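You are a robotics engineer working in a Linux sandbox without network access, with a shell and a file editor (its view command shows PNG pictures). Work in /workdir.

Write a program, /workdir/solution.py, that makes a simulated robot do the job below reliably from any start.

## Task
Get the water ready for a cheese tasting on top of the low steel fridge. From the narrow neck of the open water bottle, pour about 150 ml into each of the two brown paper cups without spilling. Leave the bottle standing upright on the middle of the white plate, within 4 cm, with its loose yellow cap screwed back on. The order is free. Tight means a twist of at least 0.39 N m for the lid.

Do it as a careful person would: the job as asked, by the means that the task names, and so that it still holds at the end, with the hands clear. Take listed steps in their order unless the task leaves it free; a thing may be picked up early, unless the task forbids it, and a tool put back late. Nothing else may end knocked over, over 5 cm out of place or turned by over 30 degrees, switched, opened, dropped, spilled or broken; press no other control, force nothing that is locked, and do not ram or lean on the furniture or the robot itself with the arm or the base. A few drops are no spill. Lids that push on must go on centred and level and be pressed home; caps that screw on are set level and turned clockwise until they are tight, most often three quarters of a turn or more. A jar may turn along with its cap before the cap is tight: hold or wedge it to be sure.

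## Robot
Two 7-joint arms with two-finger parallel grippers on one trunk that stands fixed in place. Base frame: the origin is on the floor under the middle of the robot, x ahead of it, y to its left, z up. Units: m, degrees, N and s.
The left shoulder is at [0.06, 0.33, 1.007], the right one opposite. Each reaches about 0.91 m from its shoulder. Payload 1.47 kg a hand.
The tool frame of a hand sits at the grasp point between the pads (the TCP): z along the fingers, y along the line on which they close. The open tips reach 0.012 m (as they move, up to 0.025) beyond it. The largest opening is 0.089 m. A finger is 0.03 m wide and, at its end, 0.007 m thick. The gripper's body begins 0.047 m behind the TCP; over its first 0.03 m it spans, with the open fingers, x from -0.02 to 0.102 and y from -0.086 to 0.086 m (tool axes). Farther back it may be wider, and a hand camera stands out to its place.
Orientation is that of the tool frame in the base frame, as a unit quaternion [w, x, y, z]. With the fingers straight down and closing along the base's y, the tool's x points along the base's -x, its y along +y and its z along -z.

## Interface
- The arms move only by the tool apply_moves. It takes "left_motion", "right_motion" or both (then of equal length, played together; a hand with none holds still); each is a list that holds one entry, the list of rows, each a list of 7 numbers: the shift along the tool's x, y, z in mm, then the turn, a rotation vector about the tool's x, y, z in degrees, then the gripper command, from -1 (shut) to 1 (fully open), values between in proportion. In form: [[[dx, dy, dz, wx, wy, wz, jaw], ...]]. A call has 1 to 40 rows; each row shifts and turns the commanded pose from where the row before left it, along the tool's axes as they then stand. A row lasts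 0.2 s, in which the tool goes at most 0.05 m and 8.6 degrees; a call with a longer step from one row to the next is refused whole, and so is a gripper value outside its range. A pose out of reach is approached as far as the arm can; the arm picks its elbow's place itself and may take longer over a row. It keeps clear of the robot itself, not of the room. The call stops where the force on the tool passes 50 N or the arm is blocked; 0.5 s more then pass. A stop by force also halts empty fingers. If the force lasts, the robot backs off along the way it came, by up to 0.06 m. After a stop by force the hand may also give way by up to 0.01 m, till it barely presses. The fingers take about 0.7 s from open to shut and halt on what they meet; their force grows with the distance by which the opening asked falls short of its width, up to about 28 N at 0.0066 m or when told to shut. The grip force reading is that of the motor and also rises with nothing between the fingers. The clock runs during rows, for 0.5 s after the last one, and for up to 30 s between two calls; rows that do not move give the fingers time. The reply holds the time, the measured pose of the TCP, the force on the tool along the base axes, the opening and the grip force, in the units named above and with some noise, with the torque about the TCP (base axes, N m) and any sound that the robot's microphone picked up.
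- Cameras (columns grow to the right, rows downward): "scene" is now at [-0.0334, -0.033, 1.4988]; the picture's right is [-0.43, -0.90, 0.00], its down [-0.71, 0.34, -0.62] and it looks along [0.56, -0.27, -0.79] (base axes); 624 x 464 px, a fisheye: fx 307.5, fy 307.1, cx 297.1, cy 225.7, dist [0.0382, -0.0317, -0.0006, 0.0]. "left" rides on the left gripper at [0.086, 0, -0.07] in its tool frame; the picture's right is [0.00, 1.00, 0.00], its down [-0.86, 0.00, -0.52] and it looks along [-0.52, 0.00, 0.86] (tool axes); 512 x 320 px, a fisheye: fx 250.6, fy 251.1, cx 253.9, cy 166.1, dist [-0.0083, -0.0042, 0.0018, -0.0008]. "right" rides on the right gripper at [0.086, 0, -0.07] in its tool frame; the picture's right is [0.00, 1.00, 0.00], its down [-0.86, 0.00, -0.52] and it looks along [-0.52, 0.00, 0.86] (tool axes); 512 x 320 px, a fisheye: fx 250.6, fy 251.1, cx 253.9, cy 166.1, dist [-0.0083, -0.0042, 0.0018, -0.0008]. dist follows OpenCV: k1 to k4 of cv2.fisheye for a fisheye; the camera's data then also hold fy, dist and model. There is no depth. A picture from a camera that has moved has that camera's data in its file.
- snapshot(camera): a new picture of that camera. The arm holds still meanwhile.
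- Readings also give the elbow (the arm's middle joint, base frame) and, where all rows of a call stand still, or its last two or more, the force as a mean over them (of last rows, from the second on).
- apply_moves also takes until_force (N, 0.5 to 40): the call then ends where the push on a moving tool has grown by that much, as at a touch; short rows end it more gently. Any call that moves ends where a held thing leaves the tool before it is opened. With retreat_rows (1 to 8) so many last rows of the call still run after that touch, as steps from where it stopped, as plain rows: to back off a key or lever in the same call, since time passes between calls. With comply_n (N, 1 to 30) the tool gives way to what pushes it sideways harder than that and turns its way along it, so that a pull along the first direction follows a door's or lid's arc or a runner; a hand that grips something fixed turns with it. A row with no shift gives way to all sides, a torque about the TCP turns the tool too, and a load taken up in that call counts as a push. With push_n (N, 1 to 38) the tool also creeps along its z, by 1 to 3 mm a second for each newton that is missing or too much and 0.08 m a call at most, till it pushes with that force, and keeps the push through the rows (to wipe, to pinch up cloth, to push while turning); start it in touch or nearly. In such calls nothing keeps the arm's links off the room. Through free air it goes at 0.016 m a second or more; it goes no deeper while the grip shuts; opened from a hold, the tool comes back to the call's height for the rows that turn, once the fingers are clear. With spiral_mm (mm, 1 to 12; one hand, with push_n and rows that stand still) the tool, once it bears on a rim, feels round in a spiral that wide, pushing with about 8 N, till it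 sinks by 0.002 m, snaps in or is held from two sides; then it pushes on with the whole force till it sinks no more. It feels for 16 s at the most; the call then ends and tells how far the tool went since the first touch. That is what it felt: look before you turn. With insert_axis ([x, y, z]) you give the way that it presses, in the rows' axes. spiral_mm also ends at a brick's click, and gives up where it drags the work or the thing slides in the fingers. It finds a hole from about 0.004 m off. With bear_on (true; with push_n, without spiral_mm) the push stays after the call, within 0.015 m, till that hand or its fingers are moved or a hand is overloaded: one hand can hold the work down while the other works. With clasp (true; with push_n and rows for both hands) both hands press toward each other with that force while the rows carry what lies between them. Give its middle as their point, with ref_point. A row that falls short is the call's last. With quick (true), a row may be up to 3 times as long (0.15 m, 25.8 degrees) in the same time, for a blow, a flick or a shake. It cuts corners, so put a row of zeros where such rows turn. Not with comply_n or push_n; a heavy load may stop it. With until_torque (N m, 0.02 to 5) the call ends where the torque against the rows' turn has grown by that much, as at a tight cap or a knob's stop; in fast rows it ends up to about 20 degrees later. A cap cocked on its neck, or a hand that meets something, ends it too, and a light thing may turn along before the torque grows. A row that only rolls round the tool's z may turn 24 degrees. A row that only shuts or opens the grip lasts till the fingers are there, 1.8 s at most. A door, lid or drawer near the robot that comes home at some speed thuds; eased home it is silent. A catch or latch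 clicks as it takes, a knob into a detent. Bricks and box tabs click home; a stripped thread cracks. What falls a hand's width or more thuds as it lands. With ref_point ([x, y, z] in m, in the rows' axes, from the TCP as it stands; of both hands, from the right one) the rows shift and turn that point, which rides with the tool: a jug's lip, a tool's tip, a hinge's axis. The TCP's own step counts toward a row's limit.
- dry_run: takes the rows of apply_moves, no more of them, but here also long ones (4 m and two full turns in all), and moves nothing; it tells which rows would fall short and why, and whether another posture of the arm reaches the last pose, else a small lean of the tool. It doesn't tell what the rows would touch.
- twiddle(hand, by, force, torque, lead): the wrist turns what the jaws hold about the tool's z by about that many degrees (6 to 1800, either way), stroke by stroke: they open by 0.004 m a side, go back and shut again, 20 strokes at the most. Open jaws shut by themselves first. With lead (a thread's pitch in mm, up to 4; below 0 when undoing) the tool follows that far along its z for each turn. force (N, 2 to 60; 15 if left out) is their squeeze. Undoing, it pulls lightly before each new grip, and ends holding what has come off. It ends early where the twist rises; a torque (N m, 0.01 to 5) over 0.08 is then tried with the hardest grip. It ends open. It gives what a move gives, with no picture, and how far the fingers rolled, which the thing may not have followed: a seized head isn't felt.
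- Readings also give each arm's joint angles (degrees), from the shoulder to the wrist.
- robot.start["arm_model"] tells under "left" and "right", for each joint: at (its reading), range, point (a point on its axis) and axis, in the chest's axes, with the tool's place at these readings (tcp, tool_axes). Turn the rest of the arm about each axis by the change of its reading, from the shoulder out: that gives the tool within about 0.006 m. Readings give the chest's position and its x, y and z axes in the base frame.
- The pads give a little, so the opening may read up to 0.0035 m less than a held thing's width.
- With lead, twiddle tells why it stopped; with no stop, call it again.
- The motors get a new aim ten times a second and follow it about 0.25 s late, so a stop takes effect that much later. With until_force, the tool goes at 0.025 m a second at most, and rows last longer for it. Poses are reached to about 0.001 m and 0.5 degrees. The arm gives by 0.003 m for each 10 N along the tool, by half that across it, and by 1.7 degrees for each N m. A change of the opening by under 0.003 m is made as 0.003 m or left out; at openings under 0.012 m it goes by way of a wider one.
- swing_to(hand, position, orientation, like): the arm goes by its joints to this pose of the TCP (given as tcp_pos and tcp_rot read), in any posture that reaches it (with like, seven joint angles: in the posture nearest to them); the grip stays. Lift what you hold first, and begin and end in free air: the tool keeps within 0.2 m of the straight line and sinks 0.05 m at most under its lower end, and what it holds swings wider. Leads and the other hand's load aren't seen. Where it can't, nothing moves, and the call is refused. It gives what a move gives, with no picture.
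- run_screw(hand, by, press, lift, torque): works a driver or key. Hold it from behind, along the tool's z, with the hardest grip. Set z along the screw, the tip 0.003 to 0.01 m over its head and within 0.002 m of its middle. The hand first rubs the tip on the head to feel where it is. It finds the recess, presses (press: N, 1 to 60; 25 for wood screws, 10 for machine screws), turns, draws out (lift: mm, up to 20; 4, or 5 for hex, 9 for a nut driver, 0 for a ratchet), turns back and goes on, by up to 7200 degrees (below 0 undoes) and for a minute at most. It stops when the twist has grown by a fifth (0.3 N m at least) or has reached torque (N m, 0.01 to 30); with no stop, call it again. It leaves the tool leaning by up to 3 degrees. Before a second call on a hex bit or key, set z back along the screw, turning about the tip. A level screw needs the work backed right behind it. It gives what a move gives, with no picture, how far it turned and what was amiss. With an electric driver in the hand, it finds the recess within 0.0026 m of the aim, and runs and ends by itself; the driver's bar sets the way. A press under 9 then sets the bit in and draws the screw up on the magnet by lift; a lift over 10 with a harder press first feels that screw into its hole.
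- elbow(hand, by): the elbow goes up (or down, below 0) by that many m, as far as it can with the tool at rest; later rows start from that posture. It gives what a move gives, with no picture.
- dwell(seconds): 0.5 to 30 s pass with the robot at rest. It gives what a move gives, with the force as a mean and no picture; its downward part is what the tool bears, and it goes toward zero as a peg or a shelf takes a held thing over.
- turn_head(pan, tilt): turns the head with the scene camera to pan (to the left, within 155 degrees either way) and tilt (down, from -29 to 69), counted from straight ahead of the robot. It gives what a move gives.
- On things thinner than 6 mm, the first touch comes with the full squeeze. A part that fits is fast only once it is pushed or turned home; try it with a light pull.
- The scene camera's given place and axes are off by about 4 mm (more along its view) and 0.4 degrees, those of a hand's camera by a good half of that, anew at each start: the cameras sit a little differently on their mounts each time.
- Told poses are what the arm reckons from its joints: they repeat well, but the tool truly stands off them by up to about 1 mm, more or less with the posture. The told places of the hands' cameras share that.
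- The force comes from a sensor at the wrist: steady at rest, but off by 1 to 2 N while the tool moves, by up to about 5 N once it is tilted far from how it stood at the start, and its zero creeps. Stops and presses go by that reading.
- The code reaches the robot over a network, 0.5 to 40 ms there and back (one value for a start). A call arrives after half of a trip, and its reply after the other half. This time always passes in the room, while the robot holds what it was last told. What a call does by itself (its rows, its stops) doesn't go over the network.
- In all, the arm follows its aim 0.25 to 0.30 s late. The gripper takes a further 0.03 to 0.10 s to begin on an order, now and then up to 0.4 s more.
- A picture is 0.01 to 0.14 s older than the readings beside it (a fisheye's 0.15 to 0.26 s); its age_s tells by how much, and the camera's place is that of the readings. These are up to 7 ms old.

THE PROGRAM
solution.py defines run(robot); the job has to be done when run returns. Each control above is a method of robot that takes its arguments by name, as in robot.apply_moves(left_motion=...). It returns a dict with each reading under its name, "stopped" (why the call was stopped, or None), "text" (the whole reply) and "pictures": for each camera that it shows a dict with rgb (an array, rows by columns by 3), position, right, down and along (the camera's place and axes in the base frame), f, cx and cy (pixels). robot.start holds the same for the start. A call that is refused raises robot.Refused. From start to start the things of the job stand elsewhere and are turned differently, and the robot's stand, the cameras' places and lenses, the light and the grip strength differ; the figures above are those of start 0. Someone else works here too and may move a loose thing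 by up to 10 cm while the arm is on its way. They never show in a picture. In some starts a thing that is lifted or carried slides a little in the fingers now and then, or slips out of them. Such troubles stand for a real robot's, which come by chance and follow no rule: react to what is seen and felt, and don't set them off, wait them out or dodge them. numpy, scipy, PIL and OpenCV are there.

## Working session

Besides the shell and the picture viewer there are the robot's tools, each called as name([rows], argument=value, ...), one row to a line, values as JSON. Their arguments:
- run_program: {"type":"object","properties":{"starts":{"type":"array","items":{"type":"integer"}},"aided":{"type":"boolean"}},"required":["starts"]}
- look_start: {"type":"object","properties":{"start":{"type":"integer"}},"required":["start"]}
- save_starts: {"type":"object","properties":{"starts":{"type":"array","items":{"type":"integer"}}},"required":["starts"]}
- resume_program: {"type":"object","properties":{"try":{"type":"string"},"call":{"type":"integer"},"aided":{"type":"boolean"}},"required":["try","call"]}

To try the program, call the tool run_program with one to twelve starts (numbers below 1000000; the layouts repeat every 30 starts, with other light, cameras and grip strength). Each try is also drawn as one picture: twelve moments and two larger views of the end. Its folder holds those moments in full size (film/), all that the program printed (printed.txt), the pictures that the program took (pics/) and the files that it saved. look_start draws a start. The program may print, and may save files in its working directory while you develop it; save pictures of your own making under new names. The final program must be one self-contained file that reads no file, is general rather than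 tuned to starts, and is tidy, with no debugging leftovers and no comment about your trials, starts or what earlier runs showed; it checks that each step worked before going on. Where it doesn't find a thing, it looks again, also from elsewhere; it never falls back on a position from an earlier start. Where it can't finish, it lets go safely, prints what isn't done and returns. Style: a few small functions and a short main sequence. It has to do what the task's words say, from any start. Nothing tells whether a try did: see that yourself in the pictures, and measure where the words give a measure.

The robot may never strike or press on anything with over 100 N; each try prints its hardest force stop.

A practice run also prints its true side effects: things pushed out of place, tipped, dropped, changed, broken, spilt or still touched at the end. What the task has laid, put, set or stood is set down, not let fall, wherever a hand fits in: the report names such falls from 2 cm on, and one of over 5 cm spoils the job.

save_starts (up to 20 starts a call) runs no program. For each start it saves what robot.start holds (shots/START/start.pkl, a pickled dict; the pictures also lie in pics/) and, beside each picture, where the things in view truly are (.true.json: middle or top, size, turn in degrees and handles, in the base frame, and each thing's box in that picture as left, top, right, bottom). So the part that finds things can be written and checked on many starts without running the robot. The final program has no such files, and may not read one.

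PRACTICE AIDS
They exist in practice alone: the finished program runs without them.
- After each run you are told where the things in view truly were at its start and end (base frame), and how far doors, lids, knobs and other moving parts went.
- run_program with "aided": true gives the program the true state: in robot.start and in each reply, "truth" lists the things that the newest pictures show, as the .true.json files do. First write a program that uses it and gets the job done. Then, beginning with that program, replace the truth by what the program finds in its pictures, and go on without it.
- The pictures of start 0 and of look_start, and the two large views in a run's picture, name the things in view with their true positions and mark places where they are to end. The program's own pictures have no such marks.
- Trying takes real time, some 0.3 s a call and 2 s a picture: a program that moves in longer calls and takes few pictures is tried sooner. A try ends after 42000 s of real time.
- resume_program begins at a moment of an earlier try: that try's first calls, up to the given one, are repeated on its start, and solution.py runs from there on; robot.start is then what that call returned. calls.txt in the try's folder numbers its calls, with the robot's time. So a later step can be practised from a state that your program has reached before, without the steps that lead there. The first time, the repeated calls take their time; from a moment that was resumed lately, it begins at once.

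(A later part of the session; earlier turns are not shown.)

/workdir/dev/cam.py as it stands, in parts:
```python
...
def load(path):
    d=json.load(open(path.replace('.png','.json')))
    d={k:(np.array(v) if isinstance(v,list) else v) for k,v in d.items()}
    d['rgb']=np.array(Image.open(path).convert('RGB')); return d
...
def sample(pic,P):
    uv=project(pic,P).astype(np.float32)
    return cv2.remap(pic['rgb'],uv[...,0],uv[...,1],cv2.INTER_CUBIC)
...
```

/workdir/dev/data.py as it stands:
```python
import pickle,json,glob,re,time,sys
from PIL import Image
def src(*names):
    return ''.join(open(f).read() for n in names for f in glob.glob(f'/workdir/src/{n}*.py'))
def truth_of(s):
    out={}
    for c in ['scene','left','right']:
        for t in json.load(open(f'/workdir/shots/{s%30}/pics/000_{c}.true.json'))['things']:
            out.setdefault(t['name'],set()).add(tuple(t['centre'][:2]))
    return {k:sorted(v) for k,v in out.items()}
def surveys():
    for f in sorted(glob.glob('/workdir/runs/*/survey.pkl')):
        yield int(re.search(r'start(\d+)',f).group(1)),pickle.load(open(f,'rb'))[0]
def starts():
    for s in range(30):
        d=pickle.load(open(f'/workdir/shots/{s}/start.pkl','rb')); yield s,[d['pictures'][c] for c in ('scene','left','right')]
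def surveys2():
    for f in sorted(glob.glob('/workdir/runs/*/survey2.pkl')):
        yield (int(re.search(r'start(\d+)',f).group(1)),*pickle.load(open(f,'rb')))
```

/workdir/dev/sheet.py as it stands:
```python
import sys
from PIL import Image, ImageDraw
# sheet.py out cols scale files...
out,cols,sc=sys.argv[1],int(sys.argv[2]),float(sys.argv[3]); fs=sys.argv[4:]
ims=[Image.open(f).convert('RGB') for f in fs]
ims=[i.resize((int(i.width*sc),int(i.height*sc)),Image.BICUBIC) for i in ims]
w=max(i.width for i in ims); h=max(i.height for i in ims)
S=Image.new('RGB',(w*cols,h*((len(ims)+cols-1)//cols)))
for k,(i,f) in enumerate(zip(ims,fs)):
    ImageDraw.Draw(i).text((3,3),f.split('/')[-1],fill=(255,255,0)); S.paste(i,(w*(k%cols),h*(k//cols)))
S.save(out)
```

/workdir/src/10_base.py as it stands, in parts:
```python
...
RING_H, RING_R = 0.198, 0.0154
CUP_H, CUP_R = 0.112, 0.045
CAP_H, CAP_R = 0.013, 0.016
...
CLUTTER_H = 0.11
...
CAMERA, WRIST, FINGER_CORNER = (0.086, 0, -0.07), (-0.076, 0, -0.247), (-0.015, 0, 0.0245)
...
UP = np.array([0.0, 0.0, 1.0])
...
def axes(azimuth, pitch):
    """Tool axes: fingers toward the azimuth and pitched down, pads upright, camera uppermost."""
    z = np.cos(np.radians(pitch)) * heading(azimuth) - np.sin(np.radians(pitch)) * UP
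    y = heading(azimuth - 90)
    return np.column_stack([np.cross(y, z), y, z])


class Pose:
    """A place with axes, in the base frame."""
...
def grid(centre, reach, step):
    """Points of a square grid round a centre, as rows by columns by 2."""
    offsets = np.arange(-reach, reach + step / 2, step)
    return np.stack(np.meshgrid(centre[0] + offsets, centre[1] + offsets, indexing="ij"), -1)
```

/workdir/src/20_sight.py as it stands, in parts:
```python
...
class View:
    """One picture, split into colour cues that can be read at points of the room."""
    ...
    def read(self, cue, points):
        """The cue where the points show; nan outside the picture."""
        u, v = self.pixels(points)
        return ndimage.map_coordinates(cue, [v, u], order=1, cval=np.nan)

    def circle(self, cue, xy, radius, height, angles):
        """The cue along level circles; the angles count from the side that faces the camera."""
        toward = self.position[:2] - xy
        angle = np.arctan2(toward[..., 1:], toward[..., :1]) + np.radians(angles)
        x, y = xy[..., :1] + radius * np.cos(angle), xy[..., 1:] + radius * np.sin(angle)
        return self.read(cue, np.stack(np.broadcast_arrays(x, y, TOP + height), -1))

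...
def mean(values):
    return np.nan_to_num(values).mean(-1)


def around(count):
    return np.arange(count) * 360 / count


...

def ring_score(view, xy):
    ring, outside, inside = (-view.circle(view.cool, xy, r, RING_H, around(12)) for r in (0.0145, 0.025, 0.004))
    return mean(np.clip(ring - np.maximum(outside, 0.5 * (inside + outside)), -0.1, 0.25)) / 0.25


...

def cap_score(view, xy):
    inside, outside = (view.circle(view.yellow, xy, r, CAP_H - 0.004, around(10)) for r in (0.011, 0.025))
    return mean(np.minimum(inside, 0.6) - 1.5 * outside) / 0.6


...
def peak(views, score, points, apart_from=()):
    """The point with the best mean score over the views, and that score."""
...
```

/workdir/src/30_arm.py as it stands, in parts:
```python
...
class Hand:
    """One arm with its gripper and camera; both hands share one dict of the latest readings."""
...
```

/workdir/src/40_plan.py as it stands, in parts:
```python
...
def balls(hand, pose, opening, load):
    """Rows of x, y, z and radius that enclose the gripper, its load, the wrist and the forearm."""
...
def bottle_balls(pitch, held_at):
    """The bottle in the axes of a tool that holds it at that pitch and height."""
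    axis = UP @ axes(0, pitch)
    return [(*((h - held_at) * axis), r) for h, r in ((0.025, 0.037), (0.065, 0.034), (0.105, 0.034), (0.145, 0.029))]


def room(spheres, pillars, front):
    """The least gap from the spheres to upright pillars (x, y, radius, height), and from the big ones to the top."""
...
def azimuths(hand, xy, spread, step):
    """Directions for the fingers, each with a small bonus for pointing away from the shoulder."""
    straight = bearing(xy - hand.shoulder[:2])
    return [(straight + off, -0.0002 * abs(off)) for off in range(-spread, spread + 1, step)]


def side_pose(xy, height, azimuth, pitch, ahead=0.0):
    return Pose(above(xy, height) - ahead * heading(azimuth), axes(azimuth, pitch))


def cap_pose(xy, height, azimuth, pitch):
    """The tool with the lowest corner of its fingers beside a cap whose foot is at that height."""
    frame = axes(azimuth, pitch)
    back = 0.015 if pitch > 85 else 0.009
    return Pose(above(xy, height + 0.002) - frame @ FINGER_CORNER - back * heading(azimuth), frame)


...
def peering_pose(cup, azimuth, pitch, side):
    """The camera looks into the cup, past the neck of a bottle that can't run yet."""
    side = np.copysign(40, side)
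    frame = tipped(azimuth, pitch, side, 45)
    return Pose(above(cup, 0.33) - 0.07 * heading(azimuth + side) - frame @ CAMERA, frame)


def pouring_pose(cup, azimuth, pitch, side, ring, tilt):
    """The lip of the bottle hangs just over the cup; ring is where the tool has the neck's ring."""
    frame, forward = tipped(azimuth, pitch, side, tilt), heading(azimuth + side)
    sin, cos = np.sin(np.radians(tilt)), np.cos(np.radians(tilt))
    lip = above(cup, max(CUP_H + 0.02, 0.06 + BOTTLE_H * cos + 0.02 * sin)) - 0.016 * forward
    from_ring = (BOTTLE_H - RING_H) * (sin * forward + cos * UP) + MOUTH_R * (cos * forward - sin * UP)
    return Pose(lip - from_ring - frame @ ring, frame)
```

View /workdir/view/a.png

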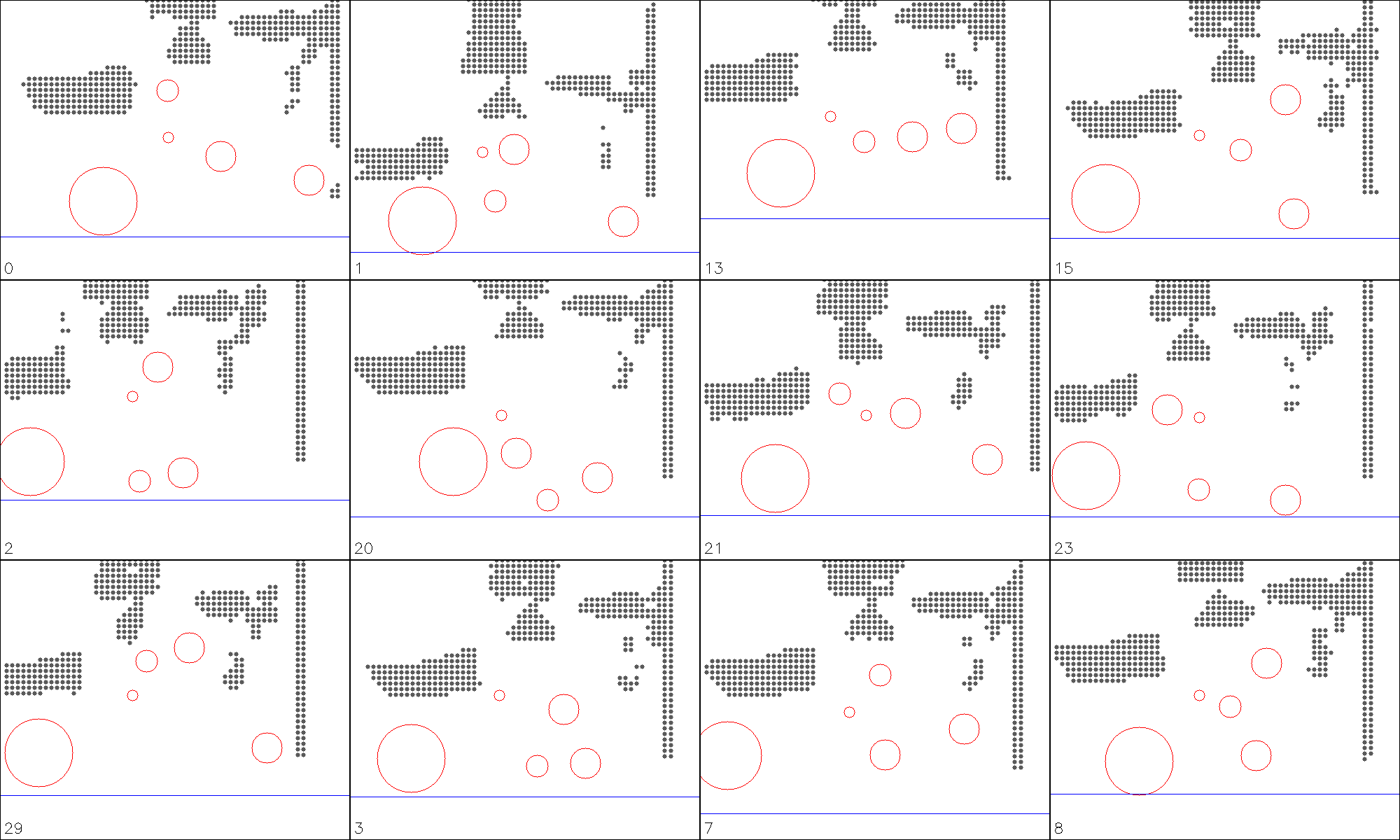

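```bash
cd /workdir && cat > dev/tplan.py <<'E'
import sys; sys.path.insert(0,'dev')
from data import *
exec(src('10','20','30','40'))
np.set_printoptions(precision=3,suppress=True,linewidth=200)
def best(hand,ways,pillars,front,opening,load=()):
    r=[]
    for bonus,poses,label in ways:
        slack=min(hand.slack(p) for p in poses)
        if slack>0.003:
            gap=min(room(balls(hand,p,opening,load),pillars,front) for p in poses)
            r.append((bonus*(gap>0)+min(gap,0.035)+0.5*min(slack,0.04)*(gap>0),round(gap*1000),round(slack*1000),tuple(np.round(label).astype(int).tolist())))
    return max(r)[1:] if r else None
for s,(P,f,cl,known,rd) in sorted(pickle.load(open('dev/scenes.pkl','rb')).items()):
    L=Hand(None,'left',rd); R=Hand(None,'right',rd); t0=time.time()
    C=[(x,y,0.004,CLUTTER_H) for x,y in cl]; pil=lambda *k:np.array(C+[known[i] for i in k])
    b=P['water bottle']
    g=best(R,[(bo-0.001*p,[side_pose(b,0.118,az,p),side_pose(b,0.26,az,p,0.06)],(az,p)) for az,bo in azimuths(R,b,70,5) for p in (10,18)],pil(0,1,3,4),f,0.08)
    p=g[2][1]; ring=(RING_H-0.118)*(UP@axes(0,p)); out=[f'grasp {g}']
    for k,c in enumerate(P['cups']):
        w=best(R,[(bo-0.0002*abs(sd),[peering_pose(c,az,p,sd)]+[pouring_pose(c,az,p,sd,ring,t) for t in (68,80,100)],(az,sd)) for az,bo in azimuths(R,c,80,10) for sd in (-65,-50,-35,35,50,65)],pil(1-k,3,4),f,0.06,bottle_balls(p,0.118))
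        out.append(f'pour {w}')
    c=P['lid']
    w=best(L,[(bo+0.0003*p,[cap_pose(c,h,az,p) for h in (0,0.05,0.12)],(az,p)) for az,bo in azimuths(L,c,90,10) for p in (90,75,60,50,40)],pil(0,1,4),f,0.05)
    out.append(f'cap {w}'); c=P['tasting plate']
    w=best(R,[(bo,[side_pose(c,0.127,az,10),side_pose(c,0.27,az,10),side_pose(c,0.129,az,0,0.008)],(az,)) for az,bo in azimuths(R,c,60,5)],pil(0,1),f,0.08)
    out.append(f'plate {w}')
    print(s,'  '.join(out),round(time.time()-t0,1))
E
python dev/tplan.py
```

```text
0 grasp (30, 27, (4, 10))  pour (61, 215, (-6, -35))  pour (150, 132, (18, -35))  cap (59, 96, (-26, 60))  plate (39, 185, (44,)) 0.4
1 grasp (43, 279, (42, 10))  pour (95, 55, (30, -35))  pour (109, 306, (7, 35))  cap (11, 164, (-29, 60))  plate (41, 145, (47,)) 0.4
2 grasp (30, 39, (-27, 10))  pour (48, 20, (26, -65))  pour (172, 174, (32, -35))  cap (41, 120, (-17, 50))  plate None 0.3
3 grasp (34, 266, (-7, 10))  pour (39, 119, (-10, -35))  pour (136, 250, (19, -35))  cap (35, 112, (8, 50))  plate (44, 77, (39,)) 0.4
7 grasp (4, 120, (34, 10))  pour (53, 187, (8, -35))  pour (155, 181, (32, -35))  cap (39, 81, (-23, 75))  plate (3, 7, (57,)) 0.4
8 grasp (22, 59, (-28, 10))  pour (46, 63, (16, -50))  pour (170, 207, (27, -35))  cap (64, 40, (-22, 75))  plate (40, 155, (46,)) 0.4
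13 grasp (32, 123, (0, 10))  pour (78, 77, (19, -35))  pour (36, 85, (7, -35))  cap (66, 79, (-16, 60))  plate (43, 75, (33,)) 0.3
15 grasp (36, 205, (5, 10))  pour (72, 66, (12, -50))  pour (173, 278, (17, -35))  cap (37, 82, (18, 50))  plate (40, 65, (40,)) 0.4
20 grasp (35, 412, (33, 10))  pour (102, 110, (33, -35))  pour (152, 245, (14, -35))  cap (25, 65, (-72, 40))  plate (42, 115, (21,)) 0.5
21 grasp (32, 69, (31, 10))  pour (109, 63, (20, -35))  pour (98, 216, (1, -35))  cap (32, 89, (-35, 60))  plate (39, 115, (42,)) 0.4
23 grasp (67, 304, (43, 10))  pour (52, 63, (36, -65))  pour (182, 285, (21, -35))  cap (23, 53, (28, 50))  plate (32, 15, (42,)) 0.3
29 grasp (21, 36, (14, 10))  pour (50, 56, (20, -65))  pour (71, 232, (8, -35))  cap (62, 55, (-18, 75))  plate (31, 17, (41,)) 0.3
```

```bash
cd /workdir && cat dev/fitlev.py | head -30; python - <<'E'
import numpy as np
# equilibrium volume of the tilted bottle
H=np.arange(0.004,0.213,0.0005)
R=np.interp(H,[0,0.01,0.115,0.13,0.15,0.17,0.186,0.213],[0.027,0.032,0.032,0.0305,0.026,0.019,0.013,0.0125])
for wall,lip in ((0.0005,0.0105),(0.001,0.0105),(0.001,0.0115)):
    r=R-wall; out=[]
    for t in (50,55,60,65,70,75,78,81,84,86,88,90,92,94,96,98,100):
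        th=np.radians(t); d=(((0.213-H)*np.cos(th)-lip*np.sin(th))/np.sin(th)).clip(-r,r)
        out.append((t,round(((r*r*np.arccos(-d/r)+d*np.sqrt(r*r-d*d))*0.0005).sum()*1e6)))
    print(wall,lip,out, 'V(131)',round((np.pi*r[H<0.131]**2*0.0005).sum()*1e6))
E
```

```text
import sys; sys.path.insert(0,'dev')
from cam import *
from scipy.optimize import minimize
from scipy.ndimage import map_coordinates, gaussian_filter
np.set_printoptions(precision=4,suppress=True,linewidth=200)
P='runs/006_start1/pics/'
A=np.linspace(0,2*np.pi,120,endpoint=False); C=np.stack([np.cos(A),np.sin(A),0*A],1)
def feat(pic):
    f=gaussian_filter(pic['rgb'].astype(float),(0.7,0.7,0))+3; L=np.log(f)
    return L[...,2]-L[...,0], L.mean(2)
def at(img,pic,X):
    uv=project(pic,X); return map_coordinates(img,[uv[...,1],uv[...,0]],order=1,mode='nearest')
def step(pic,img,c,r,d=0.0012): return at(img,pic,c+C*(r-d))-at(img,pic,c+C*(r+d))
rows=[]
for f in ['065','105','144','181','218','254','290']:
    pic=load(P+f+'_right.png'); ch,L=feat(pic)
    uv=project(pic,np.array([0.663,0.03,0.982])+C*0.044); ok=uv[:,0]<185
    best=min((minimize(lambda x:-np.clip(step(pic,L,np.array([x[0],x[1],0.981])/[1000,1000,1],x[2]/1000)[ok],-.15,.15).mean(),[663+a,30+b,45],method='Nelder-Mead',options=dict(initial_simplex=np.array([663+a,30+b,45])+np.vstack([np.zeros(3),np.eye(3)]))) for a in(-1,1) for b in (-1,1)),key=lambda r:r.fun)
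    cx,cy=best.x[:2]/1000
    res=[]
    for z in np.arange(0.87,0.97,0.001):
        for r in np.arange(0.024,0.042,0.00025):
            c=np.array([cx,cy,z]); ok=project(pic,c+C*r)[:,0]<190
            res.append((np.clip(step(pic,ch,c,r)-0.5*step(pic,L,c,r),-.15,.15)[ok].mean(),z,r))
    s,z,r=max(res); print(f,best.x,round(best.fun,3),'water',round(s,3),round((z-0.87)*1000,1),round(r*1000,2),pic['position'])
    hs=np.arange(0.112,0.0,-0.0005); X=np.array([cx,cy,0.87])+C[None]*(0.0285+hs*0.125)[:,None,None]+hs[:,None,None]*[0,0,1]
    rows.append(cv2.resize(sample(pic,X),None,fx=2,fy=2))
Image.fromarray(np.hstack(rows)).save('view/a.png')
0.0005 0.0105 [(50, 488), (55, 486), (60, 484), (65, 476), (70, 459), (75, 425), (78, 390), (81, 334), (84, 269), (86, 223), (88, 178), (90, 134), (92, 93), (94, 57), (96, 28), (98, 12), (100, 4)] V(131) 392
0.001 0.0105 [(50, 471), (55, 470), (60, 467), (65, 461), (70, 444), (75, 412), (78, 378), (81, 324), (84, 260), (86, 216), (88, 171), (90, 128), (92, 88), (94, 52), (96, 25), (98, 11), (100, 3)] V(131) 379
0.001 0.0115 [(50, 471), (55, 469), (60, 466), (65, 458), (70, 441), (75, 407), (78, 370), (81, 315), (84, 250), (86, 205), (88, 161), (90, 119), (92, 79), (94, 45), (96, 20), (98, 8), (100, 2)] V(131) 379
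```

```bash
cd /workdir && cat >> src/20_sight.py <<'E'


def cap_edge_score(view, xy, foot=0.0):
    return mean(np.clip(view.step(view.yellow, xy, CAP_R, foot + CAP_H - 0.002, around(36), 0.002), -0.3, 0.3)) / 0.3


def band_profile(view, frame, centres, heights):
    """How yellow the near side of the neck is at heights above ring centres, for a bottle with those axes."""
    angles = np.radians(np.arange(-60, 61, 15))
    near = np.array([[(-RING_R * np.cos(a), RING_R * np.sin(a), h) for a in angles] for h in heights])
    return mean(np.minimum(view.read(view.yellow, centres[..., None, None, :] + near @ frame.T), 0.6))


def ring_in_hand(view, frame, guess):
    """The centre of the ring of a bottle between the fingers, and how well it fits."""
    sides = np.array([[(-0.004, s * r, h) for s in (-1, 1) for h in (-0.001, 0.001)] for r in (0.0141, 0.0159)])

    def score(view, centres):
        width = mean(np.minimum(view.read(view.yellow, centres[..., None, None, :] + sides @ frame.T), 0.6))
        return (band_profile(view, frame, centres, (-0.0035, -0.0015, 0.0015, 0.004)) @ [-0.5, 0.5, 0.5, -0.5]
                + width @ [0.5, -0.5]) / 0.9

    for reach, step in (((0.022, 0.008, 0.028), 0.0015), ((0.003, 0.0015, 0.0015), 0.0003)):
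        offsets = np.stack(np.meshgrid(*(np.arange(-r, r + step / 2, step) for r in reach)), -1)
        guess, quality = peak([view], score, guess + offsets @ frame.T)
    return guess, quality


def water_in_cup(view, xy, expected):
    """Millilitres in the cup, from the edge of the water, which is bluer and darker than the paper."""
    levels = np.arange(0.004, 0.1, 0.0005)[:, None]
    radii = 0.0279 + 0.111 * levels
    volumes = np.cumsum(np.pi * radii ** 2 * 0.0005e6)
    edge = view.step(view.cool - 0.5 * view.light, xy, radii, levels, np.arange(70, 291, 4), 0.0012)
    score = mean(np.clip(edge, -0.15, 0.15)) * np.exp(-0.5 * ((volumes - expected) / 60) ** 2)
    return volumes[score.argmax()]
E
python - <<'E'
s=open('/workdir/src/20_sight.py').read()
s=s.replace('''def cap_score(view, xy):
    inside, outside = (view.circle(view.yellow, xy, r, CAP_H - 0.004, around(10)) for r in (0.011, 0.025))''','''def cap_score(view, xy, foot=0.0):
    inside, outside = (view.circle(view.yellow, xy, r, foot + CAP_H - 0.004, around(10)) for r in (0.011, 0.025))''')
s=s.replace('''def ring_score(view, xy):
    ring, outside, inside = (-view.circle(view.cool, xy, r, RING_H, around(12)) for r in (0.0145, 0.025, 0.004))''','''def ring_score(view, xy, foot=0.0):
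    ring, outside, inside = (-view.circle(view.cool, xy, r, foot + RING_H, around(12)) for r in (0.0145, 0.025, 0.004))''')
open('/workdir/src/20_sight.py','w').write(s)
E
cat > dev/tclose.py <<'E'
import sys; sys.path.insert(0,'dev')
from data import *
from cam import load
exec(src('10','20','30','40'))
np.set_printoptions(precision=4,suppress=True,linewidth=200)
def pose_of(v):
    T=np.array([[0,1,0],[-0.857,0,-0.516],[-0.516,0,0.857]]); A=Rotation.from_matrix(v.axes.T@T).as_matrix(); return Pose(v.position-A@CAMERA,A)
for f,p in [(f'006_start1/pics/{n}',10) for n in '065 083 105 122 144 181 218 254 290 305'.split()]+[(f'011_start4/pics/{n}',5) for n in '027 029 039 052'.split()]:
    v=View(load(f'runs/{f}_right.png')); P=pose_of(v); B=P.axes@axes(0,p).T; t0=time.time()
    c,q=ring_in_hand(v,B,P.position+0.08*B[:,2]); txt=f'{f} {(c-P.position)@B*1000} {q:.2f} {time.time()-t0:.2f}'
    if B[2,2]<0.8:
        r,q=peak([v],rim_score,grid((0.663,0.03),0.1,0.002)); r2,q2=peak([v],rim_score,grid(r,0.002,0.0005)); _,q3=peak([v],rim_score,grid((0.663,0.03),0.1,0.002),[r])
        txt+=f' rim {r2} {q:.2f} {q2:.2f}|{q3:.2f} water {[round(water_in_cup(v,r2,e)) for e in (0,75,150,225)]}'
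    if p==5: txt+=str(band_profile(v,B,c,np.arange(0,0.014,0.001)).round(2))
    print(txt)
for n in '010 012 015 017'.split():
    v=View(load(f'runs/011_start4/pics/{n}_left.png')); r,q=peak([v],cap_score,grid((0.71,0.07),0.03,0.002)); print(n,r,q,peak([v],cap_edge_score,grid(r,0.006,0.0005)))
v=View(load(f'runs/011_start4/pics/025_right.png')); print(peak([v],ring_score,grid((0.474,0.03),0.03,0.001)))
v=View(load(f'runs/011_start4/pics/032_left.png')); print(peak([v],ring_score,grid((0.474,0.03),0.03,0.0005)),peak([v],lambda v,p:cap_edge_score(v,p,0.263),grid((0.474,0.03),0.02,0.0005)))
E
python dev/tclose.py
```

```text
006_start1/pics/065 [ 9.8 -0.8 77.8] 0.78 0.08 rim [0.6665 0.0285] 0.69 0.75|0.58 water [22, 49, 184, 267]
006_start1/pics/083 [10.1 -0.8 77.8] 0.82 0.06
006_start1/pics/105 [ 9.8 -0.8 77.8] 0.78 0.05 rim [0.6625 0.0285] 0.65 0.68|0.59 water [60, 65, 74, 256]
006_start1/pics/122 [ 9.2 -0.5 78.4] 0.83 0.05
006_start1/pics/144 [ 9.8 -0.5 77.8] 0.78 0.05 rim [0.667  0.0275] 0.67 0.68|0.58 water [83, 94, 107, 237]
006_start1/pics/181 [10.4 -0.8 77.5] 0.78 0.06 rim [0.6675 0.028 ] 0.65 0.66|0.58 water [50, 128, 135, 184]
006_start1/pics/218 [ 9.2 -0.5 78.1] 0.78 0.05 rim [0.671  0.0255] 0.63 0.64|0.56 water [34, 124, 143, 203]
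006_start1/pics/254 [ 9.2 -0.5 78.1] 0.79 0.05 rim [0.664 0.029] 0.65 0.66|0.53 water [53, 90, 227, 235]
006_start1/pics/290 [ 9.2 -0.8 78.1] 0.79 0.06 rim [0.667  0.0275] 0.67 0.67|0.55 water [57, 66, 116, 250]
006_start1/pics/305 [ 9.8 -0.5 77.8] 0.83 0.06
011_start4/pics/027 [ 1.7 -0.2 85.6] 0.89 0.05[0.57 0.59 0.4  0.1  0.04 0.05 0.   0.   0.   0.   0.   0.   0.   0.  ]
011_start4/pics/029 [ 8.   0.4 83.5] 0.89 0.05[0.57 0.59 0.5  0.13 0.06 0.05 0.01 0.   0.   0.   0.   0.   0.   0.  ]
011_start4/pics/039 [ 8.6  0.4 83.5] 0.87 0.05[0.57 0.57 0.48 0.04 0.01 0.01 0.   0.   0.37 0.55 0.53 0.12 0.   0.  ]
011_start4/pics/052 [ 2.3  0.4 91.6] 0.90 0.05[0.57 0.58 0.44 0.   0.   0.   0.   0.   0.   0.   0.   0.   0.   0.  ]
010 [0.712 0.068] 0.86671615 (array([0.7125, 0.0685]), np.float32(1.0000001))
012 [0.71  0.068] 0.9462414 (array([0.71 , 0.069]), np.float32(1.0000001))
015 [0.712 0.068] 0.97518224 (array([0.71 , 0.068]), np.float32(1.0000001))
017 [0.71  0.068] 0.8524104 (array([0.711, 0.068]), np.float32(1.0000001))
(array([0.472, 0.027]), np.float32(0.9571205))
(array([0.4585, 0.0465]), np.float32(0.9334833)) (array([0.4765, 0.027 ]), np.float32(0.9851996))
```

```bash
cd /workdir && for n in 027 029 033 052; do python -c "
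import json;d=json.load(open('runs/011_start4/pics/${n}_right.json'));print({k:d[k] for k in ('position','along','age_s') if k in d})"; done; sed -n '24,31p' runs/011_start4/calls.txt; python dev/sheet.py view/a.png 2 1.4 runs/011_start4/pics/02[79]_right.png
```

```text
{'position': [0.4099, 0.0116, 1.0782], 'along': [0.779, 0.2127, -0.5899], 'age_s': 0.207}
{'position': [0.4096, 0.0113, 1.0797], 'along': [0.7799, 0.2129, -0.5886], 'age_s': 0.208}
{'position': [0.4095, 0.0114, 1.0796], 'along': [0.7815, 0.2137, -0.5862], 'age_s': 0.195}
{'position': [0.4093, 0.0116, 1.0789], 'along': [0.782, 0.2107, -0.5866], 'age_s': 0.186}
24 34.9 s snapshot
25 36.7 s apply_moves
26 36.7 s snapshot
27 36.8 s snapshot
28 38.2 s apply_moves
29 38.2 s snapshot
30 38.3 s snapshot
31 40.6 s apply_moves
```

View /workdir/view/a.png

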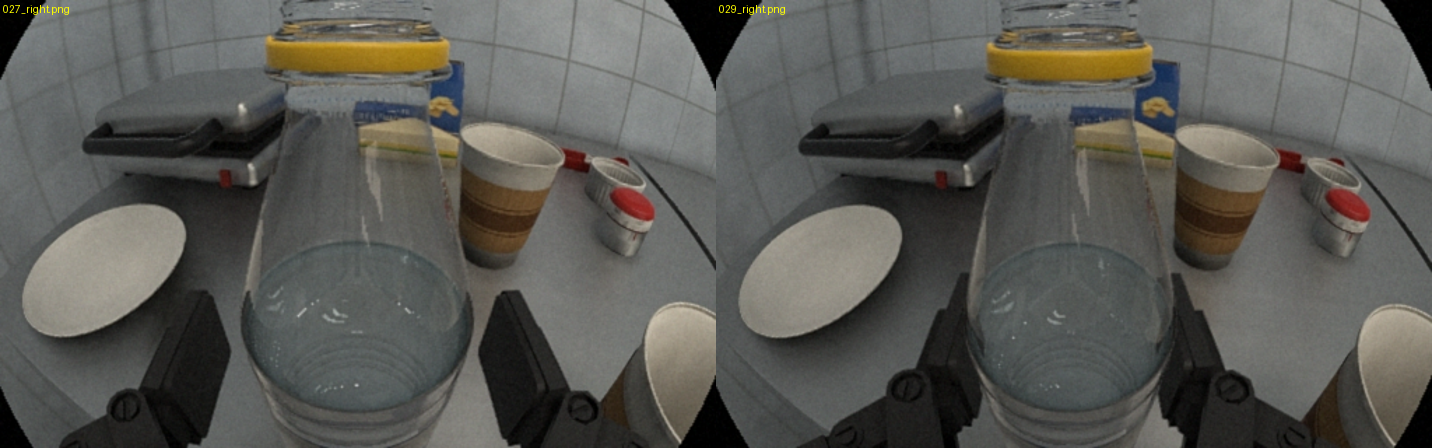

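```bash
cd /workdir && cat > /tmp/r.py <<'E'
import sys; sys.path.insert(0,'dev')
from data import *
from cam import load,sample
exec(src('10','20'))
np.set_printoptions(precision=2,suppress=True,linewidth=250)
ims=[]
for f,c in (('006_start1/pics/065_right',(0.6635,0.0295)),('006_start1/pics/144_right',(0.6635,0.0295)),('011_start4/pics/010_left',(0.692,-0.0455)),('011_start4/pics/022_left',(0.692,-0.0455)),('011_start4/pics/045_left',(0.479,-0.124))):
    p=load(f'runs/{f}.png'); v=View(p); g=grid(c,0.06,0.0004); ims.append(sample(p,np.dstack([g,np.full(g.shape[:2],0.982)]))[::-1,::-1])
    r=np.arange(0.032,0.053,0.001)[:,None]; A=np.arange(0,360,5)
    print(f,np.nanmedian(v.circle(v.light,np.array(c),r,CUP_H,A),1)); print(np.nanmedian(v.circle(v.cool,np.array(c),r,CUP_H,A),1))
Image.fromarray(np.hstack(ims)).save('view/a.png')
E
python /tmp/r.py
```

```text
006_start1/pics/065_right [-0.18 -0.16 -0.14 -0.14 -0.15 -0.07 -0.1  -0.04  0.03  0.1   0.1   0.11  0.07 -0.02 -0.04 -0.02 -0.   -0.01 -0.01 -0.01 -0.  ]
[-0.13 -0.13 -0.12 -0.12 -0.12 -0.11 -0.11 -0.1  -0.1  -0.1  -0.09 -0.08 -0.08 -0.08 -0.07 -0.07 -0.05 -0.05 -0.05 -0.05 -0.05]
006_start1/pics/144_right [-0.15 -0.13 -0.12 -0.11 -0.07 -0.07 -0.05  0.    0.05  0.09  0.08  0.08  0.03 -0.04 -0.04 -0.02 -0.01 -0.01 -0.02 -0.02 -0.01]
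[-0.11 -0.11 -0.1  -0.1  -0.1  -0.09 -0.09 -0.09 -0.08 -0.09 -0.08 -0.07 -0.07 -0.07 -0.07 -0.06 -0.05 -0.05 -0.05 -0.05 -0.04]
011_start4/pics/010_left [-0.1  -0.09 -0.08 -0.06 -0.04 -0.01  0.02  0.09  0.15  0.22  0.33  0.43  0.31  0.25  0.39  0.44  0.57  0.6   0.61  0.62  0.62]
[-0.17 -0.17 -0.17 -0.16 -0.16 -0.16 -0.15 -0.15 -0.15 -0.14 -0.13 -0.13 -0.13 -0.12 -0.11 -0.09 -0.09 -0.08 -0.08 -0.08 -0.08]
011_start4/pics/022_left [-0.13 -0.12 -0.11 -0.1  -0.08 -0.07 -0.05  0.02  0.16  0.25  0.27  0.28  0.31  0.29  0.29  0.28  0.27  0.27  0.26  0.25  0.24]
[-0.18 -0.18 -0.18 -0.18 -0.18 -0.17 -0.17 -0.17 -0.16 -0.15 -0.14 -0.14 -0.14 -0.13 -0.13 -0.12 -0.11 -0.1  -0.09 -0.09 -0.09]
011_start4/pics/045_left [-0.09 -0.06 -0.05 -0.02  0.02  0.08  0.14  0.19  0.22  0.25  0.24  0.21  0.11  0.02 -0.04 -0.08 -0.08 -0.07 -0.06 -0.05 -0.04]
[-0.16 -0.15 -0.15 -0.15 -0.15 -0.15 -0.15 -0.14 -0.13 -0.13 -0.11 -0.11 -0.1  -0.09 -0.09 -0.07 -0.06 -0.05 -0.05 -0.04 -0.04]
```

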